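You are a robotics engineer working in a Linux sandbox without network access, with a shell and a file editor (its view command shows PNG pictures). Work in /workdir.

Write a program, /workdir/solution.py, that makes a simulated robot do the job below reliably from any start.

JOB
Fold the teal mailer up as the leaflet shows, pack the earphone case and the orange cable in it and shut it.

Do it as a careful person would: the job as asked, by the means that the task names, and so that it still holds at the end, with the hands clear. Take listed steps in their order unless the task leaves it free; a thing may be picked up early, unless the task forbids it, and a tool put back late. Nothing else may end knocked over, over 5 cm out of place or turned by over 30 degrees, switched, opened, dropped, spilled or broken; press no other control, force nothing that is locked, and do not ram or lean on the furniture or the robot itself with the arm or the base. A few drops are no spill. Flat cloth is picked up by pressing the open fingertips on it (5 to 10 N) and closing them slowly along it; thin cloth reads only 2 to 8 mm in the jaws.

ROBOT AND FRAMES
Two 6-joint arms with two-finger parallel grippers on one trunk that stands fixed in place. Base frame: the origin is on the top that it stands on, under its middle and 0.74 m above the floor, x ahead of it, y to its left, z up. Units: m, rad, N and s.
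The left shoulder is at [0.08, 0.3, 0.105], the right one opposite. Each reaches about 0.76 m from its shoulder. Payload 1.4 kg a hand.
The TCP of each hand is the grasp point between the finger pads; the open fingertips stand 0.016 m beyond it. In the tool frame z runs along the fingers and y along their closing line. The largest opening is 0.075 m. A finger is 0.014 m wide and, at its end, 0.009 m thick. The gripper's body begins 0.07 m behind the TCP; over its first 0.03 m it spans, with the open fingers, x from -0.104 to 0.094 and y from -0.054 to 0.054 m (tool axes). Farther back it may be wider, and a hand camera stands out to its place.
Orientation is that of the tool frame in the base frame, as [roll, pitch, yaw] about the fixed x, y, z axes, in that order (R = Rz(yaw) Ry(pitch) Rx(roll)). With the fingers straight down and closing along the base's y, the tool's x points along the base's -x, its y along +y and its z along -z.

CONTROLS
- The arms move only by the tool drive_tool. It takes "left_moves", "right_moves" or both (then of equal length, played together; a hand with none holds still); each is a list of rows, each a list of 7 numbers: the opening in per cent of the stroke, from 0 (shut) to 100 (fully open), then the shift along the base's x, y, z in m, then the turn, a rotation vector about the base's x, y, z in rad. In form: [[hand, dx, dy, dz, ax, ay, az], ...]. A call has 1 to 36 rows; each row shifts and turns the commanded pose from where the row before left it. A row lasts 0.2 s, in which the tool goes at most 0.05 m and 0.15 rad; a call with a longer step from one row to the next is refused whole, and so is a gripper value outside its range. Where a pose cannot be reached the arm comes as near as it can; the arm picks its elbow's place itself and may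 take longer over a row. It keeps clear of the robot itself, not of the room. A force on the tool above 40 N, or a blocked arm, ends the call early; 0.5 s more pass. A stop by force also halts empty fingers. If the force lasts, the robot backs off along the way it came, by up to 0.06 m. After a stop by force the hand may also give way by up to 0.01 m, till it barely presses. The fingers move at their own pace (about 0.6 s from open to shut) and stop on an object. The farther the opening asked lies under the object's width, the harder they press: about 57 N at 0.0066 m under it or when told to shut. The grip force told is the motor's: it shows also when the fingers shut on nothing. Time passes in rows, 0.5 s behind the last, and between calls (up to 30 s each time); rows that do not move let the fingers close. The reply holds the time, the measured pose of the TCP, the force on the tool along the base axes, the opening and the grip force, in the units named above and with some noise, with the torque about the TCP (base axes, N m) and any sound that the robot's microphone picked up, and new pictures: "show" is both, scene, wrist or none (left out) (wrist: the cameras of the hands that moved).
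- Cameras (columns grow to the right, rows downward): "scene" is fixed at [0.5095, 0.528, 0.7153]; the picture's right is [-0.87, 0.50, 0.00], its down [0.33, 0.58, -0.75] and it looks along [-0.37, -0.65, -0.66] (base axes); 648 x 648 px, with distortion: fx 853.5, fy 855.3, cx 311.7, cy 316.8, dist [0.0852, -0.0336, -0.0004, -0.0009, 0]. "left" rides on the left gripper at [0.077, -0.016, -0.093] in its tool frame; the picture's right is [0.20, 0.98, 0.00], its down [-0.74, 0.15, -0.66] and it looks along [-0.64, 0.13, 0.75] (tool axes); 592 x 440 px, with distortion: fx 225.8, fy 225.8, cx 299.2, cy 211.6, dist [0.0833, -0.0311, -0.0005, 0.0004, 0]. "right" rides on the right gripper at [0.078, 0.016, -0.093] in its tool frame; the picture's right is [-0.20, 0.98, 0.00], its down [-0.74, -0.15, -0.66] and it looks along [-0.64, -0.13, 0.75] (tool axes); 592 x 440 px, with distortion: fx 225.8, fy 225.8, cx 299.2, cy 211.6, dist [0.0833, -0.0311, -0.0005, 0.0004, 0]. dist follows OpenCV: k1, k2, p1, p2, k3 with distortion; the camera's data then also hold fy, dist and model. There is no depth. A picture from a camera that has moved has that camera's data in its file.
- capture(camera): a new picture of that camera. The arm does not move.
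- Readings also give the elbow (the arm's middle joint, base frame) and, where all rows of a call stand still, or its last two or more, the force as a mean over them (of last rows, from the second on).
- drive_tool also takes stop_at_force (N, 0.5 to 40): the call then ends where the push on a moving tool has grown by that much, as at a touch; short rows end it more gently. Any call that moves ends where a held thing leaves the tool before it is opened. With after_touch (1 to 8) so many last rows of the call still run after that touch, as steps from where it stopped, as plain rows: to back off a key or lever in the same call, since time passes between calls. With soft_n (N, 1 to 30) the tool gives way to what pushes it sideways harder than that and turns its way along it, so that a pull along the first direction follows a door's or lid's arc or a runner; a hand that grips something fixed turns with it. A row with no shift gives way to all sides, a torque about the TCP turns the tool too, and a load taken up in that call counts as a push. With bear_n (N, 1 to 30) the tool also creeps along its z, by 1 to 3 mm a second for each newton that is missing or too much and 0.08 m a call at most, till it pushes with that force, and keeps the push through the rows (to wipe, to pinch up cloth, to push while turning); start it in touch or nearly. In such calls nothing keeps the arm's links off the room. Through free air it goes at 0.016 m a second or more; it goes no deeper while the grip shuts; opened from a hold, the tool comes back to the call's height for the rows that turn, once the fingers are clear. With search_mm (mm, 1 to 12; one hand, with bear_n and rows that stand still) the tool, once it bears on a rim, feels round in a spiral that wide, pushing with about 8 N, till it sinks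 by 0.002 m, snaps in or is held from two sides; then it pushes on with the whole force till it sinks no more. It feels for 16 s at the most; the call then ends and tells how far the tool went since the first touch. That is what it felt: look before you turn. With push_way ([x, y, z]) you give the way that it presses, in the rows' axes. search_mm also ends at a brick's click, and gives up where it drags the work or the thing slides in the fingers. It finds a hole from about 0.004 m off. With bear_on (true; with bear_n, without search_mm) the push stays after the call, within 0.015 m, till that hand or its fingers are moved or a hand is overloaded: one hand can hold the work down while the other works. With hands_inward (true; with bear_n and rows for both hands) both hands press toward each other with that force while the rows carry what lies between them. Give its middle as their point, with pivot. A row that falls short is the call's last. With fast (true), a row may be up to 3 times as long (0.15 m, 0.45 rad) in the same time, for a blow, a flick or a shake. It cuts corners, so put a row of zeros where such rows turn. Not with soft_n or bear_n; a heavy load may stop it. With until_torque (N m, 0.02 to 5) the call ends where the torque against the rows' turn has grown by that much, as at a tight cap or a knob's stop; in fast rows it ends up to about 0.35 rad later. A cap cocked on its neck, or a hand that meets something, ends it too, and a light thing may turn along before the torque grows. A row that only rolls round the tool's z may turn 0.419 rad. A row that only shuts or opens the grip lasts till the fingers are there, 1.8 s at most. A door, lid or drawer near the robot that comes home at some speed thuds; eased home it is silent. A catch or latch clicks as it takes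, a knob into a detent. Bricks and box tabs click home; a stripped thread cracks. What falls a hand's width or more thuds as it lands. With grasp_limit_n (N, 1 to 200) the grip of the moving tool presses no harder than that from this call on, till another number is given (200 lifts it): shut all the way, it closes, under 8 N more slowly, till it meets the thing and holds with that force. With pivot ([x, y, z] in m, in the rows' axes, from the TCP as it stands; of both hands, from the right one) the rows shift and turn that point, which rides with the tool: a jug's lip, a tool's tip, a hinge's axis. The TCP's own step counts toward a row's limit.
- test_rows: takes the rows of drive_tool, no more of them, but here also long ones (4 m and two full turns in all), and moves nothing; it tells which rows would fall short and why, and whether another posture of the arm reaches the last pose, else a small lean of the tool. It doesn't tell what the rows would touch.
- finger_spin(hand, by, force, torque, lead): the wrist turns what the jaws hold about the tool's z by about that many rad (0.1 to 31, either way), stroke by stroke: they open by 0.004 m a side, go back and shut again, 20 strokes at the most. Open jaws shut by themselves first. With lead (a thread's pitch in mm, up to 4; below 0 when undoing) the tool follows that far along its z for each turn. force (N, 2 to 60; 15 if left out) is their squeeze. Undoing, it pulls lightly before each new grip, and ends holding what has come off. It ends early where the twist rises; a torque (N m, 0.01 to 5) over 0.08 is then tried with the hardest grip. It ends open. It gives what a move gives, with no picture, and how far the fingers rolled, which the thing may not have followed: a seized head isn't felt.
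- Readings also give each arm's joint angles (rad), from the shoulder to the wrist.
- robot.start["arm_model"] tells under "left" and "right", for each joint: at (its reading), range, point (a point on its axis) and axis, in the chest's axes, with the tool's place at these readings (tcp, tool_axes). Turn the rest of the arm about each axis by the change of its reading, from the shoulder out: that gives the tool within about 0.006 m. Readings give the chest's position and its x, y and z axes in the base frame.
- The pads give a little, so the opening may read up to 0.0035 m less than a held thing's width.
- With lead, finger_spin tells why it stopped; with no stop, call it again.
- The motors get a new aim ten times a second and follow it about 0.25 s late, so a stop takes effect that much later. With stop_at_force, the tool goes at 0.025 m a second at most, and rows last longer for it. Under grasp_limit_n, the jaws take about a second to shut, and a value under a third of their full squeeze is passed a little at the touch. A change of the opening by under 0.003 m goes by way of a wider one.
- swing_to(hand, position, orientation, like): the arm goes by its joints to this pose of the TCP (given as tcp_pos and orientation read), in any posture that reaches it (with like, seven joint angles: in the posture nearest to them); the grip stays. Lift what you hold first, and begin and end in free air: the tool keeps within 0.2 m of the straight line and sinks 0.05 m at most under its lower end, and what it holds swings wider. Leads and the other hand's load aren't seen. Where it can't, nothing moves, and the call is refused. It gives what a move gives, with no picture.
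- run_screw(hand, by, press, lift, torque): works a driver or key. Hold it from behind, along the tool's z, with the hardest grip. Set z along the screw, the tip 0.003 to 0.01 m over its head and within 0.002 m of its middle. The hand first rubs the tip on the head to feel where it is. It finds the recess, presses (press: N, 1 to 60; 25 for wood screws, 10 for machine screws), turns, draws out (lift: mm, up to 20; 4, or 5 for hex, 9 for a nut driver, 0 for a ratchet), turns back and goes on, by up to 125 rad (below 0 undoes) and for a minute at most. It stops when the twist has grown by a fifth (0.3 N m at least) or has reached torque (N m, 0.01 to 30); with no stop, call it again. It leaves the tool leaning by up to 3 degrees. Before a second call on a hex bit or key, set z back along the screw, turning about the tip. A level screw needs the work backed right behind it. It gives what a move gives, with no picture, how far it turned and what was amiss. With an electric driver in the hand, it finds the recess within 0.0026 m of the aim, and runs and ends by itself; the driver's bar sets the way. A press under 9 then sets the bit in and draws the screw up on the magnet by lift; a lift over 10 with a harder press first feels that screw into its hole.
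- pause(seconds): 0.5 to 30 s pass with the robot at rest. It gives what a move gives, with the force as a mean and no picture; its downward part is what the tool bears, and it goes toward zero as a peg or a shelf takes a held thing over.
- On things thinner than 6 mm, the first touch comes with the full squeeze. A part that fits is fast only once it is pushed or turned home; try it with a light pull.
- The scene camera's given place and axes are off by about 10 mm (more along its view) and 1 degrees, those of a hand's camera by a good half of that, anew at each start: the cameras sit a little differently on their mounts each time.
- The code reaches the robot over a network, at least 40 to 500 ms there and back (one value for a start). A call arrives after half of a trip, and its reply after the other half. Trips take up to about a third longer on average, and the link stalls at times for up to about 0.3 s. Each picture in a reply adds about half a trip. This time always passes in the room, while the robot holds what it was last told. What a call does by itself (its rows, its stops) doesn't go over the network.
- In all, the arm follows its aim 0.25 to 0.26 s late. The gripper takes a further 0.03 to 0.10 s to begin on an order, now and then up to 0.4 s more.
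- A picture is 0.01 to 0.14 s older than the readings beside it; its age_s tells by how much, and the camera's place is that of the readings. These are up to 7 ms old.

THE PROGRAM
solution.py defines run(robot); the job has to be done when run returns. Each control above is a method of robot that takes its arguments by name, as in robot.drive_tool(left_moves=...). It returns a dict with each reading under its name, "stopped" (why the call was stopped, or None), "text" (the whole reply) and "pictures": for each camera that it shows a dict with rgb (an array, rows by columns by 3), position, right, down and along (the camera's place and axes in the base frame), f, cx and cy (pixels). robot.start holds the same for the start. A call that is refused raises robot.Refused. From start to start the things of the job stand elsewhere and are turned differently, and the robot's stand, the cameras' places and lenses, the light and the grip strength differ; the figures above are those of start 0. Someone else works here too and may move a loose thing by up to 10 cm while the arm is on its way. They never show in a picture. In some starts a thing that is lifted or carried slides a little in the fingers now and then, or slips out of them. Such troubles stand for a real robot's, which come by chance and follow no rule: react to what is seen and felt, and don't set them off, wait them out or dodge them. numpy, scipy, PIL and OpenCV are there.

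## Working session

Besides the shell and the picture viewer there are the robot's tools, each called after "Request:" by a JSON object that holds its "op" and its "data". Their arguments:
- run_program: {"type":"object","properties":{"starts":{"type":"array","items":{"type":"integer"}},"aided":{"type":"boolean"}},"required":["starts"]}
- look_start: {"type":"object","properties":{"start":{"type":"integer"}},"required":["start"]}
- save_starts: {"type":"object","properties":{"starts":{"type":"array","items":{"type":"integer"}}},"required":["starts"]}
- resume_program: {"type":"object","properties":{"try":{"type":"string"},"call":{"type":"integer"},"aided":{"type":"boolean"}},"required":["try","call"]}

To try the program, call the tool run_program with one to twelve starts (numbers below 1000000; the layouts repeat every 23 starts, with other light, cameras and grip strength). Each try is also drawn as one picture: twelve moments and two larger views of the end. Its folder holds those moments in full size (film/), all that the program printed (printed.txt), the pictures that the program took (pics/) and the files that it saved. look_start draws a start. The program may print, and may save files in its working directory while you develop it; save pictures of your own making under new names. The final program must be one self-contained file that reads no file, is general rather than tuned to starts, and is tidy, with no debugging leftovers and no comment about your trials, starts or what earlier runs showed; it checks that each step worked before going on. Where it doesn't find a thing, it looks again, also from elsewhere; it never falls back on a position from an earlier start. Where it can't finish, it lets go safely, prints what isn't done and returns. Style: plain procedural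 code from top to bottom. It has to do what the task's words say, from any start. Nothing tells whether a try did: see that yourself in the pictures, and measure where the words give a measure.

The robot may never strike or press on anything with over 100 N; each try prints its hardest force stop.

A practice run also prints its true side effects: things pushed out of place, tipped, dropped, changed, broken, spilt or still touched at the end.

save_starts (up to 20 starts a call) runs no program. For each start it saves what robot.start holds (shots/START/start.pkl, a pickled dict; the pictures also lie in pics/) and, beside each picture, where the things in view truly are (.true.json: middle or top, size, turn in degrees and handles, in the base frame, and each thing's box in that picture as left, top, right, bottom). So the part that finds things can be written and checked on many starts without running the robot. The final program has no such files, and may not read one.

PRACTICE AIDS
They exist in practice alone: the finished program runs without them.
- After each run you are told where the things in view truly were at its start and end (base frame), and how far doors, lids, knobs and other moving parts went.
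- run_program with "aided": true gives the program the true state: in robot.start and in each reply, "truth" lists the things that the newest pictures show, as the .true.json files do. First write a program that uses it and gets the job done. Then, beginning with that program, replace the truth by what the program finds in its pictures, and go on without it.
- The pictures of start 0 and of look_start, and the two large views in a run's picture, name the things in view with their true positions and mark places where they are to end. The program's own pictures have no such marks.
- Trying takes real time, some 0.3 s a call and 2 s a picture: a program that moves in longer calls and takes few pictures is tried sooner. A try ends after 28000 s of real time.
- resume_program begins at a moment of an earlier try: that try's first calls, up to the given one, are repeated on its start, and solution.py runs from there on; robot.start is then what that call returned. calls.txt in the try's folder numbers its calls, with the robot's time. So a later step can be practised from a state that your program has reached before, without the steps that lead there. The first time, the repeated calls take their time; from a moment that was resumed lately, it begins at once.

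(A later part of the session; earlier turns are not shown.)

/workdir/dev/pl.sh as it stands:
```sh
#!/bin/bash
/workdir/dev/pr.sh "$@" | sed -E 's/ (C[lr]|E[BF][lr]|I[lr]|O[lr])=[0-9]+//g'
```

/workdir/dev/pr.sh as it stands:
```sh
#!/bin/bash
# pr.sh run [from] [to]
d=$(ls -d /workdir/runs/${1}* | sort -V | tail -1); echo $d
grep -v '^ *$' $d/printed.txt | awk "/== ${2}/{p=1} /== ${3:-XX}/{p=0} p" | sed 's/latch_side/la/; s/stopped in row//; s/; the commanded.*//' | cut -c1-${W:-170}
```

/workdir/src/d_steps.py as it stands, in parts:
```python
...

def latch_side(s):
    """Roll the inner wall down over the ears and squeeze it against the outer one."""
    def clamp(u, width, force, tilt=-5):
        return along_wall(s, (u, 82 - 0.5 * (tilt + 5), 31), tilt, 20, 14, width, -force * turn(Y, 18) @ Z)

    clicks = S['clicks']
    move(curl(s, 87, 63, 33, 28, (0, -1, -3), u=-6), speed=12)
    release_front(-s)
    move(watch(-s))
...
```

```bash
cd /workdir && W=200 dev/pr.sh 101_start110 sideR centre | grep -v REACH | head -90
```

```text
/workdir/runs/101_start110
== sideR 283 t605
[284] settle:7 l(23,173,121) e(1,1,-4) w74 | 294,-6,12  
[285] settle:7 l(22,175,121) e(0,2,-4) w74 | 294,-6,12  
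[286] settle:7 r(35,-146,124) e(-1,1,-1) w75 | 294,-6,12  
[287] settle:7 r(35,-147,124) e(-1,0,-1) w75 | 294,-6,12  
[288] grip_front:3 l(54,46,86) e(-3,1,1) w74 | 294,-6,12  
[292] LOOK check_unmoved:2 294,-6,12 B=87 Cl=87 EBr=100 EFl=90 EFr=89 F=84 Il=93 Ol=90 Wr=8 || off 1,2,0  [0.87]
[293] grip_front:5 l(60,45,23) e(0,0,1) w2 | 293,-3,11  
[297] LOOK grip_front:6 293,-3,11 B=87 Cl=87 EBr=100 EFl=90 EFr=89 F=85 Il=93 Ol=90 Wr=8 || off 1,1,-1  [0.9]
[298] carry:6 l(60,45,23) e(-3,0,1) w2 r(10,-220,100) e(-1,0,0) w0 | 314,-17,-1  
[302] LOOK make_way:4 314,-17,-1 B=87 Cl=87 EBl=90 EFl=90 EFr=89 F=85 Il=93 Ol=90 Wr=8 || off 1,-1,0 Wl=-8 [0.86]
[303] flatten_wing:7 r(-67,-118,122) e(-3,1,1) w0 | 314,-17,-1  B=84 L=-3 Wr=-3
[305] flatten_wing:9 r(0,-200,102) e(0,0,2) w0 | 314,-18,-1  Wr=3
[309] LOOK make_way:7 314,-18,-1 B=84 Cl=87 EBl=89 EBr=100 EFl=89 EFr=89 F=85 Il=93 Ol=90 Wr=3 || off 1,0,0  [0.85]
[310] raise_side:13 l(60,47,30) e(0,0,0) w2 r(8,-201,16) e(1,-1,1) w0 | 312,-15,-2 tilt9 
[311] raise_side:14 l(58,47,20) e(0,1,-2) w2 | 313,-17,-3  Cr=8 Ir=7 Or=12
[312] raise_side:16 r(5,-200,35) e(1,-2,-1) w0 | 314,-17,-2  Or=17
[313] raise_side:16 r(5,-172,70) e(1,-1,-1) w0 | 314,-17,-2  Or=38
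[314] raise_side:16 r(5,-140,94) e(2,0,-2) w0 | 314,-17,-2  Ir=6 Or=61
[315] carry:6 l(58,44,23) e(1,1,1) w2 r(5,-141,95) e(2,1,0) w0 | 297,-22,-13  Cr=6
[319] LOOK raise_side:19 297,-22,-13 B=84 Cl=87 Cr=6 EBl=90 EBr=100 EFl=90 EFr=89 F=85 Il=93 Ir=5 Ol=90 Or=62 Wr=3 || off 0,1,0  [0.86]
[320] raise_side:21 l(60,47,20) e(1,2,-2) w2 r(4,-105,81) e(2,0,1) w74 | 296,-21,-13  Or=90
[321] raise_side:24 r(3,-72,61) e(6,-1,-2) w60 | 296,-21,-13  Cr=60 EFr=103 Ir=13
[322] la:6 r(2,-70,53) e(7,0,-2) w60 t33 g0 sum177.7 | 296,-21,-13  Cr=75
[323] release_front:1 l(43,130,99) e(2,0,-1) w30 | 296,-21,-13  EFr=98 Ir=11
[324] la:8 l(25,172,122) e(2,-1,-3) w75 t0 g0 sumnan | 296,-21,-13  L=-1
[328] LOOK la:9 296,-21,-13 B=84 Cl=87 Cr=76 EBr=100 EFr=98 F=85 Ir=10 Ol=90 Or=91 Wr=3 || off -1,1,0 Ir=12 [0.78]
[329] la:11 r(2,-79,45) e(11,9,9) w33 t5 g0 sum216.7 | 294,-11,-15  Cr=90 EBr=96 EFr=96 Ir=36
   STOP  4 (right hand): the held thing left the tool
[331] la:14 r(2,-84,44) e(10,16,12) w25 t-1 g3 sum228.8 | 299,-7,-18  Cr=93 EBr=92 EFr=90 Ir=47
[332] la:15 r(1,-88,44) e(7,18,13) w14 t-0 g48 sum252.4 | 299,-5,-19  Cr=90 EFr=93 Ir=72
[333] la:14 r(1,-92,44) e(10,13,12) w25 t-1 g0 sum243.3 | 298,-2,-18  EBr=89 EFr=89 Ir=65 Or=89
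[334] la:15 r(0,-88,45) e(8,17,13) w14 t-0 g50 sum253.3 | 295,-5,-18  Cr=88 EBr=93 EFr=94 Ir=75 Or=91
[335] la:14 r(1,-92,44) e(11,11,12) w24 t-2 g0 sum245.1 | 293,-2,-17  EBr=89 EFr=89 Ir=68 Or=89
[336] la:15 r(0,-89,44) e(9,15,13) w13 t-0 g50 sum255.2 | 291,-4,-17  Cr=84 EBr=93 EFr=94 Ir=81 Or=91
[337] la:25 r(7,-97,83) e(-3,-4,-6) w38 t8 g0 sum154.4 | 286,-5,-12  Cr=55 EBr=88 EFr=89 Ir=45 Or=55
[338] la:28 r(28,-189,120) e(-1,-4,-5) w75 t-1 g0 sum148.1 | 286,-5,-12  Cr=53 Ir=43 Or=52
[342] LOOK la:29 286,-5,-12 B=85 Cl=87 Cr=53 EBl=90 EBr=88 EFl=90 EFr=89 F=86 Il=93 Ir=43 Ol=90 Or=52 Wr=3 || off 1,1,0 Cr=26 EBr=13 Ir=58 Or=21 [0.73]
[343] press_side:8 r(6,-92,61) e(3,-5,-5) w0 | 286,-3,-13  Cr=65 Ir=52
[344] press_side:10 r(2,-92,75) e(0,-5,-5) w0 | 286,-3,-13  Cr=60 EBr=89 Ir=48
[345] press_side:8 r(4,-92,60) e(2,-4,-6) w0 | 286,-3,-12  B=85 Cr=65 EBr=91 Ir=53
[346] press_side:10 r(1,-92,77) e(0,-4,-3) w0 | 286,-3,-12  Cr=59 Ir=47
[347] press_side:8 r(20,-93,60) e(2,-5,-6) w0 | 288,-3,-11  Cr=66 Ir=53 Or=49
[348] press_side:10 r(15,-92,74) e(-3,-4,-6) w0 | 288,-3,-11  Cr=61 EFr=91 Ir=49 Or=50
[349] press_side:8 r(-2,-94,60) e(5,-6,-6) w0 | 284,-2,-13  Cr=66 Ir=53 Or=48
[350] press_side:10 r(-5,-93,73) e(0,-5,-7) w0 | 283,-2,-14  Cr=62 Ir=49 Or=49
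[351] press_side:12 r(28,-177,121) e(0,-3,-4) w74 | 284,-1,-13  Cr=53 Ir=43 Or=52
Trouble in rolling the right wall: the side wall's tabs have not clicked
[352] withdraw:16 l(39,171,208) e(-1,-1,-3) w75 | 284,-1,-13  
[353] withdraw:16 r(27,-197,204) e(0,-4,-5) w74 | 284,-1,-13  
[354] withdraw:19 l(38,207,209) e(-1,-2,1) w75 | 284,-1,-13  
[355] withdraw:19 r(26,-215,199) e(-1,-3,-5) w74 | 284,-1,-13  
[356] withdraw:20 l(-90,278,140) e(-1,0,0) w75 r(41,-290,136) e(-2,-3,-4) w74 | 284,-1,-13  
[361] regroup:7 l(21,172,125) e(-3,1,0) w75 r(23,-176,123) e(0,-3,-2) w74 | 284,-1,-13  
[365] LOOK regroup:8 284,-1,-13 B=85 Cl=87 Cr=53 EBl=90 EBr=93 EFl=90 EFr=92 F=86 Il=93 Ir=43 Ol=90 Or=52 Wr=3 || off 1,0,0 Cr=25 EBr=8 EFr=-11 Ir=57 [0.74]
[366] settle:7 r(22,-177,120) e(-1,-4,-5) w74 | 284,-1,-13  
[367] settle:7 r(23,-176,121) e(0,-3,-4) w74 | 284,-1,-13  
[368] settle:7 l(25,173,124) e(1,2,-1) w75 | 284,-1,-13  
[369] settle:7 l(24,171,126) e(0,0,1) w75 | 284,-1,-13  
[370] grip_front:3 l(58,45,90) e(0,0,5) w75 | 284,-1,-13  
[374] LOOK check_unmoved:2 284,-1,-13 B=85 Cl=87 Cr=53 EBl=90 EFl=90 F=86 Il=93 Ir=43 Ol=90 Or=52 Wr=3 || off 1,1,0 Cr=25 Ir=57 [0.76]
[375] grip_front:5 l(59,46,24) e(0,-1,2) w2 | 282,0,-15  
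[379] LOOK grip_front:6 282,0,-15 B=86 Cl=87 Cr=53 EBl=90 EBr=93 EFl=90 EFr=92 F=86 Il=93 Ir=43 Ol=90 Or=52 Wr=3 || off 1,-1,0 Cr=24 EBr=8 EFr=-10 Ir=57 [0.79]
[380] carry:6 l(59,45,23) e(-3,-3,1) w2 r(10,-220,102) e(0,-1,2) w0 | 314,-18,-1 tilt1 
[384] LOOK make_way:4 314,-18,-1 B=86 Cl=87 Cr=53 EBl=90 EFl=90 EFr=92 F=86 Il=93 Ir=43 Ol=90 Or=52 Wr=3 || off 2,-1,0 Cr=23 EFr=-10 Ir=57 [0.7]
[385] flatten_wing:7 r(-69,-118,121) e(-3,1,0) w0 | 314,-18,-1  B=84 L=-3 Wr=-5
[387] flatten_wing:9 r(-1,-202,101) e(-1,-1,1) w0 | 314,-18,-1  Wr=1
[391] LOOK make_way:7 314,-18,-1 B=84 Cl=87 Cr=53 EBl=90 EBr=93 EFl=89 EFr=92 F=85 Il=93 Ir=43 Ol=90 Or=52 || off 2,-1,-1 Cr=22 EFr=-10 Ir=57 [0.72]
[392] grip_lid:4 r(-63,-62,105) e(-4,0,-1) w2 | 314,-18,-1  B=86 L=4
[393] release_lid:1 r(-62,-163,139) e(-1,2,0) w40 | 314,-18,-1  
[394] make_way:13 r(-2,-200,101) e(0,1,1) w0 | 315,-18,-1  
[398] LOOK make_way:14 315,-18,-1 B=86 Cl=86 Cr=53 EBl=90 EBr=93 EFl=90 EFr=92 F=85 Il=93 Ir=43 Ol=90 Or=52 || off 1,0,0 Cr=22 EFr=-10 Ir=57 [0.72]
[399] carry:6 l(59,43,25) e(2,-1,3) w2 r(-4,-144,100) e(0,0,0) w75 | 298,-23,-12  
[403] LOOK gather_side:6 298,-23,-12 B=86 Cl=86 Cr=53 EBl=90 EBr=93 EFl=90 EFr=92 F=85 Il=93 Ir=43 Ol=90 Or=52 || off 0,-1,0 Cr=21 EFr=-10 Ir=57 [0.72]
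[404] gather_side:7 l(59,47,21) e(1,1,-1) w2 r(-6,-72,65) e(-3,-6,1) w75 | 298,-23,-12  Or=78
[405] la:6 r(-4,-74,51) e(2,-3,-4) w59 t32 g1 sum184.8 | 298,-23,-12  Cr=56 Or=84
[406] release_front:1 l(42,124,101) e(1,-1,1) w30 | 298,-19,-12  Cr=60 Ir=47 Or=77
[407] la:8 l(24,166,125) e(1,0,0) w75 t0 g0 sumnan | 298,-18,-12  L=1
[411] LOOK la:9 298,-18,-12 B=86 Cl=86 Cr=61 EBr=93 EFl=90 EFr=92 F=85 Ir=47 Or=76 || off 0,-1,0 EBr=8 EFr=-10 Ir=-24 [0.75]
[412] la:11 r(-6,-75,48) e(8,13,13) w36 t7 g20 sum210.3 | 299,-9,-11  Cr=13 EBr=103 EFr=120 F=90 Ir=106 Or=91
[413] la:14 r(-5,-85,44) e(9,14,12) w24 t0 g2 sum234.2 | 300,-6,-12  Cr=34 EBr=90 EFr=92 Ir=111 Or=88
[414] la:15 r(-7,-90,45) e(6,14,13) w8 t-1 g21 sum269.4 | 302,-5,-14  Cr=58 EFr=90 Ir=121 Or=90
[415] la:17 r(-7,-91,43) e(6,17,11) w9 t-7 g50 sum270.1 | 302,-5,-14  Cr=63 Ir=116
[416] la:18 r(-6,-91,42) e(6,21,8) w12 t-14 g50 sum270.5 | 302,-5,-14  Cr=73 F=89 Ir=108
[417] la:20 r(-7,-91,37) e(5,17,5) w12 t-8 g12 sum270.5 | 302,-5,-14  
[418] la:21 r(-8,-92,40) e(1,10,8) w9 t-3 g12 sum270.5 | 297,-6,-13  
[419] la:25 r(-5,-103,82) e(0,-1,-3) w37 t6 g0 sum160.4 | 306,-2,-11  Cr=33 EBr=88 Ir=71 Or=56
[420] la:28 r(15,-191,126) e(-1,-1,1) w74 t0 g0 sum153.8 | 306,-2,-11  Ir=69 Or=52
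[424] LOOK la:29 306,-2,-11 B=85 Cl=86 Cr=33 EBl=90 EBr=88 EFl=90 EFr=89 F=88 Il=93 Ir=69 Ol=90 Or=52 || off 1,1,0 Cr=18 EBr=13 Ir=30 Or=13 [0.76]
```

```bash
cd /workdir && W=200 dev/pr.sh 101_start111 sideR centre | grep -v REACH | head -50; grep -E "Trouble|Not done|FAILED|STOP|folded, packed" runs/101*/printed.txt | grep -v "held thing" | cut -c1-200
```

```text
/workdir/runs/101_start111
== sideR 287 t524
[288] settle:7 r(39,-146,124) e(-1,2,-1) w75 | 298,-3,12  
[289] settle:7 r(41,-147,126) e(1,1,1) w75 | 298,-3,12  
[290] settle:7 l(27,174,123) e(2,0,-2) w75 | 298,-3,12  
[291] settle:7 l(27,174,125) e(2,1,0) w75 | 298,-3,12  
[292] grip_front:3 l(58,50,85) e(-1,4,0) w75 | 298,-3,12  
[296] LOOK check_unmoved:2 298,-3,12 B=87 Cl=84 EBr=99 EFl=90 EFr=97 F=84 Il=96 Ol=90 Wr=7 || off 0,2,-1  [0.89]
[297] grip_front:5 l(58,44,25) e(1,0,3) w3 | 297,1,10  
[301] LOOK grip_front:6 297,1,10 B=87 Cl=84 EFl=90 EFr=97 F=86 Il=96 Ol=90 Wr=7 || off 1,2,-1  [0.91]
[302] carry:6 l(59,43,25) e(2,2,3) w3 r(3,-223,100) e(0,-1,0) w0 | 320,-15,-1  
[306] LOOK make_way:4 320,-16,-1 B=87 Cl=84 EFl=90 EFr=97 F=86 Il=96 Ol=90 Wr=7 || off 1,0,-1  [0.88]
[307] flatten_wing:7 r(-71,-117,121) e(-3,1,0) w0 | 320,-16,-1  B=84 L=-3 Wr=-3
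[309] flatten_wing:9 r(-2,-202,100) e(0,-1,0) w0 | 320,-16,-1  Wr=2
[313] LOOK make_way:7 320,-16,-1 B=84 Cl=84 EBl=90 EBr=99 EFl=90 EFr=97 F=86 Il=96 Ol=90 Wr=2 || off 0,0,-1  [0.88]
[314] grip_lid:4 r(-64,-62,107) e(-3,-1,1) w2 | 320,-16,-1  B=86 L=4 T=-1 Wr=-0
[315] release_lid:1 r(-67,-166,139) e(-3,-1,0) w40 | 320,-16,-1  L=0 Wr=2
[316] make_way:13 r(-2,-201,101) e(1,0,1) w0 | 320,-16,-1  
[320] LOOK make_way:14 320,-16,-1 B=86 Cl=84 EBl=90 EFl=90 EFr=97 F=86 Il=96 Ol=90 Wr=2 || off 0,0,-1  [0.86]
[321] raise_side:13 l(59,48,31) e(1,1,1) w3 r(8,-202,14) e(1,-1,-1) w0 | 318,-14,-3 tilt9 
[322] raise_side:14 l(56,46,21) e(1,1,-1) w3 | 320,-16,-4 tilt3 Cr=8 F=90 Ir=7 Or=12
[323] raise_side:16 r(9,-201,33) e(3,-3,-3) w0 | 320,-16,-4 tilt5 Or=16
[324] raise_side:16 r(9,-173,70) e(3,-2,-1) w0 | 320,-16,-4 tilt5 Or=38
[325] raise_side:16 r(8,-140,94) e(3,-1,-2) w0 | 320,-16,-4 tilt5 Or=61
[326] carry:6 l(58,43,26) e(2,2,4) w3 r(2,-142,96) e(0,-1,0) w0 | 298,-22,-13 tilt4 Cr=5 Ir=5
[330] LOOK raise_side:19 298,-22,-13 B=86 Cl=84 Cr=5 EBl=90 EBr=99 EFr=97 F=91 Il=96 Ir=5 Ol=90 Or=62 Wr=2 || off 3,-5,0  [0.49, 0.52]
[331] raise_side:21 l(57,45,21) e(-2,6,-1) w3 r(6,-112,80) e(1,-2,-1) w75 | 299,-22,-14 tilt5 Or=90
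[332] raise_side:24 r(3,-79,61) e(2,-3,-2) w61 | 299,-22,-14 tilt5 Cr=65 EFr=99 Ir=12
[333] la:6 r(2,-76,54) e(3,-1,-1) w59 t33 g0 sum181.9 | 299,-22,-14 tilt4 Cr=81
[334] release_front:1 l(38,125,99) e(2,0,-1) w30 | 303,-23,-14  Cr=79 EFr=98 Ir=8
[335] la:8 l(20,170,124) e(3,3,-1) w74 t-0 g0 sum268.9 | 303,-23,-14  
[339] LOOK la:9 303,-23,-14 B=86 Cl=84 Cr=79 EBr=99 EFr=98 F=90 Ir=8 Ol=90 Or=91 Wr=2 || off -2,0,-1 L=10 Wl=-9 [0.81]
   STOP  8 (right hand): the held thing left the tool
[341] la:11 r(-4,-80,44) e(7,9,8) w34 t5 g0 sum215.1 | 307,-14,-19  Cr=97 EBr=93 Ir=28
   STOP  4 (right hand): the held thing left the tool
[343] la:14 r(-2,-86,43) e(8,12,11) w24 t0 g1 sum232.4 | 300,-10,-15  Cr=94 EBr=89 EFr=89 Ir=50 Or=88
[344] la:15 r(-5,-88,44) e(6,15,12) w14 t0 g51 sum251.0 | 302,-9,-16  EBr=93 EFr=95 F=91 Ir=66 Or=90
[345] la:14 r(-5,-89,42) e(9,10,10) w25 t-1 g0 sum243.2 | 301,-8,-15  Cr=96 EBr=89 EFr=90 Ir=58 Or=89
[346] la:15 r(-5,-87,44) e(7,15,12) w14 t0 g54 sum251.3 | 300,-9,-16  Cr=93 EBr=93 EFr=95 Ir=68 Or=90
[347] la:14 r(-5,-89,42) e(12,10,10) w24 t-1 g0 sum246.1 | 299,-6,-14  Cr=96 EBr=89 EFr=90 Ir=61 Or=89
[348] la:15 r(-5,-87,43) e(10,15,12) w14 t0 g52 sum251.4 | 297,-8,-15  Cr=93 EBr=93 EFr=94 Ir=68 Or=90
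[349] la:25 r(4,-95,80) e(1,-2,-8) w38 t9 g0 sum160.3 | 297,-7,-11  Cr=61 EBr=89 EFr=89 Ir=39 Or=60
[350] la:28 r(20,-189,118) e(2,-3,-7) w75 t-1 g0 sum144.0 | 297,-7,-11  Cr=56 Ir=36 Or=52
[354] LOOK la:29 297,-7,-11 B=86 Cl=84 Cr=56 EBr=89 EFl=90 EFr=89 F=91 Il=96 Ir=36 Ol=90 Or=52 Wr=2 || off 2,0,0 Cr=23 EBr=14 Ir=65 Or=13 [0.63]
[355] press_side:8 r(5,-93,61) e(3,-4,-5) w0 | 297,-6,-11  Cr=72 Ir=44 Or=56
[356] press_side:10 r(3,-93,74) e(0,-4,-6) w0 | 296,-5,-11  Cr=65 Ir=41
[357] press_side:8 r(6,-93,60) e(3,-4,-6) w0 | 296,-5,-11  Cr=72 Ir=44 Or=54
[358] press_side:10 r(4,-92,74) e(1,-3,-6) w0 | 296,-5,-11  Cr=65 Ir=41
[359] press_side:8 r(13,-94,59) e(1,-3,-7) w0 | 302,-6,-8  Cr=72 Ir=45 Or=50
[360] press_side:10 r(10,-93,74) e(-2,-3,-6) w0 | 302,-6,-8  Cr=67 Ir=42 Or=52
runs/101_start104/printed.txt:The mailer is folded, packed and shut.
runs/101_start105/printed.txt:   STOP stopped in row 16 (left hand): the force on the tool passed its limit at 40 N (the readings are from after the
runs/101_start105/printed.txt:Trouble in raising the front wall: the front wall has not come up
runs/101_start105/printed.txt:Trouble in shutting the lid: the lid is not down with its flaps inside
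runs/101_start105/printed.txt:The mailer is folded, packed and shut.
runs/101_start106/printed.txt:The mailer is folded, packed and shut.
runs/101_start107/printed.txt:Trouble in shutting the lid: the lid is not down with its flaps inside
runs/101_start107/printed.txt:Trouble in shutting the lid: the lid does not stand open
runs/101_start107/printed.txt:Trouble in shutting the lid: the lid does not stand open
runs/101_start107/printed.txt:Trouble in shutting the lid: the lid does not stand open
runs/101_start107/printed.txt:Trouble in shutting the lid: the lid does not stand open
runs/101_start107/printed.txt:Not done: shutting the lid
runs/101_start108/printed.txt:   STOP stopped in row 15 (left hand): the force on the tool passed its limit at 40 N (the readings are from after the
runs/101_start108/printed.txt:Trouble in raising the front wall: the front wall has not come up
runs/101_start108/printed.txt:The mailer is folded, packed and shut.
runs/101_start109/printed.txt:Trouble in clearing the way: the earphone case is not in the hand
runs/101_start109/printed.txt:Trouble in lifting the lid: the lid has not come up
runs/101_start109/printed.txt:Trouble in lifting the lid: the lid has not come up
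runs/101_start109/printed.txt:Trouble in lifting the lid: the lid has not come up
runs/101_start109/printed.txt:Trouble in lifting the lid: the lid has not come up
runs/101_start109/printed.txt:Trouble in lifting the lid: the lid has not come up
runs/101_start109/printed.txt:Not done: lifting the lid, raising the back wall, raising the front wall, setting the back wall upright, folding in the left ears, folding in the right ears, rolling the 
runs/101_start110/printed.txt:Trouble in raising the front wall: the front wall has not come up
runs/101_start110/printed.txt:Trouble in rolling the right wall: the side wall's tabs have not clicked
runs/101_start110/printed.txt:Trouble in rolling the right wall: the side wall's tabs have not clicked
runs/101_start110/printed.txt:Trouble in rolling the right wall: the side wall's tabs have not clicked
runs/101_start110/printed.txt:Trouble in rolling the right wall: the side wall's tabs have not clicked
runs/101_start110/printed.txt:Trouble in rolling the right wall: right hand out of reach, approached as far as the arm can: row 1 (row 1: the arm would meet the other arm; short by 0.016 m and 0.035 r
runs/101_start110/printed.txt:Not done: rolling the right wall, squaring the box, packing the earphone case, packing the orange cable, shutting the lid
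runs/101_start111/printed.txt:   STOP stopped in row 1 (right hand): the force on the tool passed its limit at 40 N (the readings are from after the
runs/101_start111/printed.txt:Trouble in raising the front wall: the front wall has not come up
runs/101_start111/printed.txt:Trouble in rolling the right wall: the side wall's tabs have not clicked
runs/101_start111/printed.txt:LOOK FAILED grip_front:6 [0.46, 0.4]
runs/101_start111/printed.txt:Trouble in rolling the right wall: the mailer is not seen lying as it should
runs/101_start111/printed.txt:Trouble in rolling the right wall: the side wall's tabs have not clicked
runs/101_start111/printed.txt:Trouble in rolling the right wall: the side wall's tabs have not clicked
runs/101_start111/printed.txt:Trouble in rolling the right wall: the side wall's tabs have not clicked
runs/101_start111/printed.txt:Not done: rolling the right wall, squaring the box, packing the earphone case, packing the orange cable, shutting the lid
runs/101_start112/printed.txt:   STOP stopped in row 5 (left hand): the arm was blocked; the commanded pose is now the measured one
runs/101_start112/printed.txt:The mailer is folded, packed and shut.
runs/101_start113/printed.txt:The mailer is folded, packed and shut.
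runs/101_start114/printed.txt:The mailer is folded, packed and shut.
runs/101_start132/printed.txt:Trouble in lifting the lid: the lid has not come up
runs/101_start132/printed.txt:Trouble in lifting the lid: the lid has not come up
runs/101_start132/printed.txt:Trouble in lifting the lid: the lid has not come up
runs/101_start132/printed.txt:Trouble in lifting the lid: the lid has not come up
runs/101_start132/printed.txt:Trouble in lifting the lid: the lid has not come up
runs/101_start132/printed.txt:Not done: lifting the lid, raising the back wall, raising the front wall, setting the back wall upright, folding in the left ears, folding in the right ears, rolling the 
```

```bash
cd /workdir && for r in runs/100_* runs/101_*; do echo $r; grep -E "latch_side:(6|11|14|15) " $r/printed.txt | sed 's/latch_side/la/' | cut -c1-150 | awk '/la:6 /{n=0} {n++; if(n<=2) print}' | head -4; done
```

```text
runs/100_start100
[217] la:6 l(2,72,54) e(6,0,-1) w59 t34 g0 sum175.7 | 294,16,14  Cl=73
[225] la:11 l(2,80,44) e(7,-10,9) w33 t6 g1 sum214.6 | 294,5,18  Cl=98 EBl=93 EFl=93 F=87 Il=27
[287] la:6 l(-5,72,51) e(2,0,-4) w59 t32 g0 sum183.5 | 298,23,13  Cl=60 Ol=87
[294] la:11 l(-7,84,31) e(6,-6,-4) w33 t4 g0 sum237.3 | 302,8,13  Cl=87 F=86 Il=62 Ol=88
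runs/100_start101
[221] la:6 l(-1,71,53) e(3,0,-2) w59 t34 g0 sum177.6 | 294,19,14  Cl=76
[228] la:11 l(-5,80,35) e(4,-7,0) w34 t4 g1 sum229.6 | 292,10,15  Cl=96 EBl=91 EFl=90 Il=44 Ol=89
[282] la:6 r(-2,-72,51) e(4,-1,-5) w59 t34 g0 sum180.5 | 294,-22,-14  Cr=78 EFr=104
[289] la:11 r(-6,-80,33) e(2,5,-2) w34 t4 g0 sum230.3 | 292,-15,-16  Cr=91 EBr=89 EFr=90 Ir=51 Or=88
runs/100_start102
[220] la:6 l(-1,72,52) e(4,1,-3) w59 t34 g0 sum180.1 | 296,21,13  Cl=78
[227] la:11 l(-6,78,32) e(4,-3,-3) w33 t4 g2 sum232.3 | 294,18,14  Cl=95 EBl=91 EFl=89 Il=48 L=1 Ol=89
[351] la:6 r(0,-73,52) e(5,-1,-3) w59 t33 g0 sum179.1 | 295,-20,-15  Cr=66
[358] la:11 r(-6,-83,34) e(6,4,-2) w34 t3 g1 sum229.1 | 296,-12,-16  Cr=97 EBr=91 EFr=90 Ir=43 L=-1 Or=89
runs/100_start103
[219] la:6 l(2,70,52) e(7,0,-3) w59 t33 g0 sum179.1 | 295,20,13  Cl=77
[226] la:11 l(0,80,44) e(11,-9,8) w32 t5 g2 sum216.9 | 299,9,16  Cl=98 EBl=96 Il=28
[294] la:6 r(1,-72,53) e(4,0,-3) w59 t34 g0 sum177.4 | 301,-18,-15  Cr=74
[301] la:11 r(-4,-80,35) e(2,5,-1) w34 t4 g1 sum229.3 | 298,-11,-16  Cr=93 EBr=90 EFr=90 Ir=48 Or=89
runs/100_start92
[230] la:6 l(2,72,51) e(4,0,-4) w59 t34 g0 sum180.7 | 296,16,16  Cl=78 EFl=100
[237] la:11 l(-4,80,34) e(4,-5,-1) w33 t4 g1 sum231.7 | 294,9,17  Cl=91 EBl=92 EFl=92 F=84 Il=51 L=3
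[291] la:6 r(0,-71,53) e(7,0,-2) w59 t34 g1 sum175.5 | 299,-20,-14  Cr=72 EFr=100
[298] la:11 r(-5,-78,34) e(7,6,-1) w33 t4 g2 sum229.3 | 300,-14,-16  Cr=90 EBr=92 EFr=92 Ir=50
runs/100_start93
[206] la:6 l(-1,73,50) e(4,1,-5) w59 t34 g0 sum183.7 | 296,22,14  Cl=82
[213] la:11 l(-7,80,32) e(4,-5,-3) w33 t4 g0 sum233.1 | 296,16,15  Cl=97 EBl=90 EFl=90 Il=48 Ol=89
[267] la:6 r(0,-70,50) e(6,1,-5) w59 t34 g0 sum180.7 | 297,-19,-14  Cr=78 EFr=102
[274] la:11 r(-5,-81,32) e(6,6,-3) w33 t4 g2 sum231.8 | 298,-10,-17  Cr=92 EBr=89 EFr=89 Ir=52 Or=88
runs/100_start94
[237] la:6 l(1,70,52) e(5,1,-3) w59 t33 g0 sum181.0 | 296,22,15  Cl=79
[244] la:11 l(-6,81,35) e(7,-6,-1) w33 t4 g1 sum230.9 | 302,16,19  Cl=98 EBl=92 EFl=91 Il=44
[305] la:6 r(-4,-71,51) e(3,0,-4) w59 t33 g1 sum179.1 | 301,-20,-13  Cr=78 EFr=100
[312] la:11 r(-9,-80,32) e(3,5,-3) w33 t3 g1 sum231.0 | 299,-12,-13  Cr=92 EBr=91 EFr=91 Ir=50 Or=89
runs/100_start95
[221] la:6 l(-1,71,52) e(4,0,-4) w59 t33 g0 sum181.4 | 301,23,14  Cl=79
[228] la:11 l(-7,79,33) e(4,-5,-2) w31 t3 g2 sum234.9 | 301,16,15  Cl=98 EBl=93 EFl=93 Il=46
[282] la:6 r(-1,-72,50) e(4,-2,-5) w59 t33 g1 sum182.5 | 297,-22,-15  Cr=80
[289] la:11 r(-7,-83,32) e(6,6,-3) w34 t4 g1 sum232.0 | 297,-11,-15  Cr=91 EBr=91 EFr=91 Ir=52
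runs/100_start96
[235] la:6 l(-4,70,51) e(3,-1,-4) w59 t34 g0 sum180.5 | 298,22,13  Cl=79
[242] la:11 l(-6,79,32) e(4,-6,-3) w33 t3 g1 sum233.4 | 296,14,14  Cl=94 EBl=92 EFl=92 Il=49
[296] la:6 r(-3,-70,50) e(4,1,-6) w59 t33 g1 sum182.5 | 296,-22,-13  Cr=80
[303] la:11 r(-6,-78,31) e(5,8,-4) w33 t4 g0 sum233.9 | 296,-13,-14  Cr=90 EBr=93 EFr=93 Ir=53
runs/100_start97
[218] la:6 l(-1,70,54) e(3,-1,-1) w59 t34 g0 sum177.1 | 298,22,14  Cl=78 EFl=94 Il=10
[225] la:11 l(-6,78,34) e(3,-3,-1) w34 t3 g1 sum230.4 | 294,17,15  Cl=96 EBl=90 EFl=90 Il=46 Ol=89
[279] la:6 r(3,-71,53) e(6,0,-2) w59 t33 g0 sum178.0 | 295,-21,-14  Cr=76 EFr=101
[286] la:11 r(-2,-81,38) e(6,6,2) w33 t4 g1 sum226.2 | 294,-12,-16  Cr=90 EBr=94 EFr=94 F=85 Ir=46
runs/100_start98
[217] la:6 l(-1,70,54) e(4,0,-1) w59 t33 g0 sum177.7 | 301,22,15  Cl=76
[224] la:11 l(-5,79,36) e(6,-6,1) w33 t4 g1 sum228.7 | 301,15,15  Cl=96 EBl=92 EFl=91 Il=44
[278] la:6 r(2,-70,51) e(7,0,-5) w59 t33 g0 sum181.1 | 295,-20,-14  Cr=80
[285] la:11 r(-3,-82,33) e(5,8,-2) w33 t4 g0 sum233.1 | 298,-8,-19  Cr=91 EBr=92 EFr=92 F=84 Ir=53
runs/100_start99
[221] la:6 l(2,71,52) e(5,-1,-4) w59 t34 g0 sum179.7 | 295,19,14  Cl=78
[228] la:11 l(-2,80,34) e(4,-7,-1) w33 t4 g0 sum231.0 | 292,10,15  Cl=90 EBl=91 EFl=90 Il=52 L=1 Ol=89
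[282] la:6 r(-3,-71,50) e(4,0,-5) w59 t33 g0 sum180.1 | 296,-22,-13  Cr=78 EFr=103 Ir=11
[289] la:11 r(-7,-79,32) e(6,7,-3) w33 t4 g0 sum231.1 | 295,-12,-13  Cr=89 EBr=92 EFr=92 Ir=53
runs/101_start104
[230] la:6 l(1,71,53) e(6,0,-2) w59 t33 g0 sum178.3 | 296,21,14  Cl=76
[238] la:11 l(-5,82,32) e(8,-5,-3) w33 t3 g0 sum232.1 | 302,14,18  Cl=96 EBl=90 EFl=90 Il=48 Ol=89
[296] la:6 r(-1,-70,52) e(5,2,-3) w59 t33 g1 sum179.8 | 298,-20,-14  Cr=79 Ir=11
[303] la:11 r(-5,-79,34) e(5,7,-2) w34 t3 g1 sum231.2 | 297,-12,-15  Cr=90 EBr=89 EFr=89 Ir=52 Or=88
runs/101_start105
[258] la:6 l(-1,69,53) e(5,0,-3) w60 t34 g0 sum179.4 | 298,21,13  Cl=77
[265] la:11 l(-5,80,34) e(5,-5,-2) w33 t3 g1 sum233.2 | 298,13,15  Cl=96 EBl=90 EFl=90 Il=48 Ol=89
[319] la:6 r(1,-72,52) e(6,0,-3) w59 t33 g0 sum177.8 | 298,-20,-14  Cr=75 EFr=97
[326] la:11 r(-5,-81,34) e(5,5,-2) w33 t3 g1 sum229.9 | 299,-12,-16  Cr=92 EBr=89 EFr=90 Ir=50 Or=88
runs/101_start106
[217] la:6 l(0,71,53) e(5,0,-3) w59 t34 g0 sum179.7 | 299,18,14  Cl=78
[224] la:11 l(-4,80,36) e(4,-6,1) w33 t4 g0 sum229.7 | 296,10,16  Cl=93 EBl=93 EFl=91 Il=48 L=0
[278] la:6 r(3,-71,54) e(7,1,-1) w59 t34 g0 sum175.1 | 296,-17,-14  Cr=72
[285] la:11 r(2,-79,45) e(10,7,10) w33 t5 g0 sum216.1 | 295,-8,-15  Cr=88 EBr=96 Ir=38 L=-1
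runs/101_start107
[206] la:6 l(-1,71,54) e(5,1,-1) w59 t34 g0 sum179.1 | 295,22,13  Cl=76 EFl=103
[213] la:11 l(-7,78,36) e(6,-4,0) w34 t4 g1 sum230.8 | 294,17,14  Cl=95 EBl=90 EFl=90 Il=48 Ol=88
[267] la:6 r(-2,-71,52) e(3,1,-4) w59 t34 g0 sum177.7 | 296,-20,-14  Cr=75
[274] la:11 r(-5,-83,33) e(5,2,-3) w31 t3 g1 sum234.0 | 294,-13,-14  Cr=90 EBr=90 EFr=90 Ir=55 Or=89
runs/101_start108
[252] la:6 l(0,71,52) e(6,-1,-3) w59 t34 g0 sum179.3 | 298,21,14  Cl=78 Il=10
[259] la:11 l(-4,79,35) e(5,-5,-1) w33 t4 g1 sum230.3 | 296,14,15  Cl=94 EBl=92 EFl=91 Il=47 Ol=89
[313] la:6 r(-1,-70,51) e(3,0,-5) w60 t34 g0 sum182.0 | 298,-18,-15  Cr=80
[320] la:11 r(-7,-79,33) e(3,6,-2) w34 t4 g1 sum232.6 | 298,-9,-17  Cr=89 EBr=93 Ir=53
runs/101_start109
runs/101_start110
[256] la:6 l(2,71,53) e(7,-1,-2) w59 t34 g0 sum176.4 | 299,19,13  Cl=75 Il=10
[264] la:11 l(-3,80,34) e(5,-7,-2) w34 t4 g0 sum228.4 | 302,12,18  Cl=98 EBl=90 EFl=90 Il=42 L=0 Ol=89
[322] la:6 r(2,-70,53) e(7,0,-2) w60 t33 g0 sum177.7 | 296,-21,-13  Cr=75
[329] la:11 r(2,-79,45) e(11,9,9) w33 t5 g0 sum216.7 | 294,-11,-15  Cr=90 EBr=96 EFr=96 Ir=36
runs/101_start111
[260] la:6 l(5,73,54) e(5,-1,-1) w59 t34 g0 sum177.2 | 300,17,16 tilt1 Cl=74
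[268] la:11 l(-3,79,34) e(6,-5,-1) w34 t3 g1 sum229.6 | 301,12,18  Cl=94 EBl=90 EFl=90 Il=46
[333] la:6 r(2,-76,54) e(3,-1,-1) w59 t33 g0 sum181.9 | 299,-22,-14 tilt4 Cr=81
[341] la:11 r(-4,-80,44) e(7,9,8) w34 t5 g0 sum215.1 | 307,-14,-19  Cr=97 EBr=93 Ir=28
runs/101_start112
[219] la:6 l(-3,70,52) e(5,0,-3) w59 t33 g0 sum180.7 | 299,23,14  Cl=78
[226] la:11 l(-4,79,35) e(5,-6,-1) w33 t4 g0 sum230.8 | 297,14,15  Cl=95 EBl=93 EFl=92 Il=46
[280] la:6 r(1,-71,51) e(6,1,-4) w59 t34 g0 sum179.6 | 294,-21,-13  Cr=77 Ir=11
[287] la:11 r(-3,-80,34) e(5,6,-2) w33 t4 g1 sum230.9 | 292,-13,-15  Cr=91 EBr=93 Ir=50
runs/101_start113
[218] la:6 l(-1,71,51) e(5,2,-4) w59 t34 g0 sum181.4 | 298,25,13  Cl=80
[225] la:11 l(-7,81,33) e(5,-2,-2) w33 t3 g1 sum231.8 | 297,20,13  Cl=95 EBl=92 EFl=90 Il=48
[279] la:6 r(-3,-72,50) e(4,1,-5) w58 t33 g0 sum180.1 | 301,-15,-14  Cr=78 EFr=100
[286] la:11 r(-8,-80,31) e(4,6,-5) w34 t3 g0 sum233.0 | 300,-7,-15  Cr=91 EBr=92 EFr=92 Ir=53
runs/101_start114
[222] la:6 l(-2,71,52) e(3,0,-4) w58 t33 g0 sum180.4 | 297,18,14  Cl=78
[229] la:11 l(-4,81,34) e(3,-6,-1) w33 t4 g0 sum231.8 | 294,9,15  Cl=94 EBl=93 EFl=92 Il=48
[283] la:6 r(-3,-70,51) e(4,0,-5) w59 t33 g0 sum180.8 | 294,-24,-13  Cr=79
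[290] la:11 r(-7,-79,33) e(6,6,-2) w34 t4 g0 sum231.7 | 292,-15,-13  Cr=90 EBr=93 EFr=93 Ir=52
runs/101_start132
```

```bash
cd /workdir && W=190 dev/pl.sh 101_start109 edge back | grep -v REACH | head -70
```

```text
/workdir/runs/101_start109
== edge 45 t64
[46] drag:16 l(80,169,70) e(0,2,0) w0 r(77,-169,71) e(-3,1,1) w0 | 161,-98,23  
[50] LOOK drag:17 161,-98,23  || off -1,-1,0  [0.96]
[51] drag:20 l(79,167,-5) e(-1,-1,7) w0 r(81,-168,-2) e(1,1,10) w0 | 161,-98,23  
[52] drag:22 l(78,160,-4) e(-3,30,4) w0 r(81,-146,-1) e(-1,-12,3) w0 | 160,-97,23  
[53] carry:6 l(98,143,-11) e(-2,11,1) w0 r(79,-148,-8) e(-3,-16,1) w0 | 337,26,4  EFr=-4
[54] drag:26 l(102,171,66) e(0,2,-4) w0 r(78,-173,68) e(0,-3,-2) w0 | 338,26,4  EFr=-1
[58] LOOK drag:27 338,26,4  || off -1,-3,-1  [0.93]
[59] calibrate:3 l(-39,107,110) e(2,0,0) w75 r(-42,-114,108) e(1,-1,-2) w75 | 338,26,4  
[63] calibrate:3 l(-1,129,59) e(-1,0,2) w50 r(-3,-136,57) e(-1,-1,0) w49 | 338,26,4  
[67] calibrate:3 l(-29,197,70) e(1,-1,0) w75 r(-34,-203,69) e(0,0,-1) w75 | 338,26,4  
[71] calibrate:3 l(0,147,60) e(0,0,0) w75 r(-4,-155,59) e(-1,-2,-1) w75 | 338,26,4  
[75] calibrate:3 l(0,197,100) e(0,0,0) w75 r(-5,-204,99) e(-2,-1,-1) w75 | 338,26,4  
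FIT 0.96
CAL [336.4  19.8   2.9] [328.  22.   4.] edge 325.3 [ 0.9  0.2 -0.2 -2.9  0.4 -1. ] [-0.8 -0.1  0.4 -1.1 -0.5 -1.8] [-12.2   7.8   7.4  -0.2   0.8   0.5]
[79] calibrate_at_edge:7 l(23,173,126) e(1,1,1) w75 r(21,-173,125) e(-1,-1,0) w75 | 336,20,3  
== lift 79 t111
[80] drag:16 l(82,167,72) e(0,-1,2) w0 r(82,-167,70) e(0,1,0) w0 | 336,20,3  
[84] LOOK drag:17 336,20,3  || off 0,0,0  [0.94]
[85] drag:20 l(82,167,-9) e(0,-2,3) w0 r(81,-166,-8) e(-1,1,4) w0 | 336,20,3  
[86] drag:22 l(80,147,-10) e(-3,14,2) w0 r(81,-147,-11) e(-2,-16,1) w0 | 335,19,3 tilt1 
[87] carry:6 l(82,147,-11) e(-4,13,1) w0 r(80,-148,-15) e(-2,-18,-3) w0 | 336,29,1  EFr=-5
[88] carry:6 l(81,148,-13) e(-3,12,-1) w0 r(79,-146,-11) e(-1,-19,1) w0 | 338,132,1  EFl=-3 EFr=-3
[89] carry:6 l(82,148,-12) e(0,12,0) w0 r(78,-147,-15) e(0,-18,-3) w0 | 315,133,1  EFr=-8
[90] drag:26 l(83,173,67) e(0,0,-3) w0 r(78,-168,70) e(0,-2,0) w0 | 314,133,1  EFr=-1
[94] LOOK drag:27 314,133,1  || off 0,0,0  [0.95]
[95] lift_lid:10 l(105,61,29) e(0,1,4) w0 r(-162,-138,48) e(1,1,3) w75 | 314,133,1  
[96] lift_lid:12 l(103,61,-14) e(0,1,7) w0 | 316,133,1 tilt10 B=-4 F=-3 L=-2
[97] lift_lid:13 r(-166,-91,48) e(0,-1,3) w74 | 316,133,1 tilt10 
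[98] lift_lid:14 l(8,60,47) e(2,0,2) w0 | 316,133,1 tilt8 B=-1 EBl=-2 F=-2
[99] press_down:2 l(7,63,0) e(0,3,-2) w0 | 315,133,1  B=6 L=2 Wr=10
[100] lift_lid:16 r(-121,-152,102) e(2,0,0) w75 | 321,132,4  B=-0 Wr=38
[101] lift_lid:19 l(24,173,126) e(-1,1,1) w75 r(5,-172,125) e(-1,-1,0) w75 | 321,132,4  
[105] LOOK lift_lid:20 321,132,4 F=-2 Wr=38 || off 0,0,0  [0.95]
Trouble in lifting the lid: the lid has not come up
[106] withdraw:16 l(28,188,212) e(3,-2,-1) w75 | 321,132,4  
[107] withdraw:16 r(3,-190,210) e(-1,-1,-4) w75 | 321,132,4  
[108] withdraw:19 l(29,209,212) e(1,-1,0) w75 | 321,132,4  
[109] withdraw:19 r(4,-212,209) e(1,-2,-2) w75 | 321,132,4  
[110] withdraw:20 l(-43,264,141) e(0,1,1) w75 r(-89,-418,140) e(0,-1,0) w75 | 321,132,4  L=0
[115] regroup:7 l(18,172,126) e(-2,1,1) w75 r(23,-175,125) e(0,-2,0) w75 | 321,132,4  
[119] LOOK regroup:8 321,132,4 F=-2 Wr=38 || off 0,0,0  [0.96]
[120] drag:16 l(80,167,71) e(-1,-1,1) w0 r(82,-168,71) e(-1,0,1) w0 | 321,132,4  
[124] LOOK drag:17 321,132,4 F=-2 Wr=38 || off 0,0,0  [0.95]
[125] drag:20 l(81,168,-8) e(0,-1,4) w0 r(83,-167,-8) e(0,1,4) w0 | 321,132,4  
[126] drag:22 l(81,147,-10) e(-1,12,2) w0 r(83,-146,-12) e(-1,-17,0) w0 | 320,129,4  EFr=-3
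[127] carry:6 l(80,149,-10) e(-2,13,2) w0 r(82,-145,-16) e(0,-16,-4) w0 | 313,134,0  EFr=-7
[128] drag:26 l(83,177,67) e(0,3,-3) w0 r(84,-169,66) e(0,-3,-4) w0 | 312,134,0  EFr=-1
[132] LOOK drag:27 312,134,0  || off 0,0,1  [0.94]
[133] lift_lid:10 l(104,63,29) e(0,2,4) w0 r(-158,-141,48) e(2,0,3) w75 | 312,134,0  
[134] lift_lid:12 l(103,62,-14) e(0,1,7) w0 | 313,134,0 tilt10 B=-4 F=-4 L=-2
[135] lift_lid:13 r(-163,-93,49) e(1,-1,3) w75 | 313,134,0 tilt10 
[136] lift_lid:14 l(9,61,47) e(2,0,2) w0 | 313,134,0 tilt1 B=-1 F=-2 L=-0
[137] press_down:2 l(7,63,0) e(0,3,-2) w0 | 313,134,0  
[138] lift_lid:16 r(-105,-161,102) e(1,0,1) w75 | 313,134,0  
[139] lift_lid:19 l(20,173,126) e(0,1,1) w75 r(23,-174,126) e(-1,-2,1) w75 | 312,134,0  
[143] LOOK lift_lid:20 312,134,0 F=-2 Wr=38 || off 1,-1,1  [0.95]
Trouble in lifting the lid: the lid has not come up
[144] withdraw:16 l(22,189,211) e(1,-1,-2) w75 | 312,134,0  
[145] withdraw:16 r(23,-192,211) e(0,-1,-3) w75 | 312,134,0  
[146] withdraw:19 l(23,209,209) e(1,-1,-1) w75 | 312,134,0  
[147] withdraw:19 r(24,-213,211) e(1,-2,0) w75 | 312,134,0  
[148] withdraw:20 l(-53,260,141) e(0,0,1) w75 r(-50,-425,141) e(1,-1,1) w75 | 312,134,0  
[153] regroup:7 l(18,173,125) e(-2,2,0) w75 r(25,-177,126) e(1,-4,1) w75 | 312,134,0  
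[157] LOOK regroup:8 312,134,0 F=-2 Wr=38 || off 1,-1,1 [0.96]
[158] lift_lid:10 l(104,60,29) e(0,0,4) w0 r(-156,-142,49) e(4,1,4) w75 | 312,134,0  
[159] lift_lid:12 l(103,60,-13) e(0,-1,7) w0 | 313,134,0 tilt10 B=-4 F=-4 L=-2
[160] lift_lid:13 r(-162,-94,48) e(1,-2,3) w75 | 313,134,0 tilt10 
[161] lift_lid:14 l(9,60,47) e(2,1,2) w0 | 313,134,0 tilt1 B=-1 F=-2 L=-0
```

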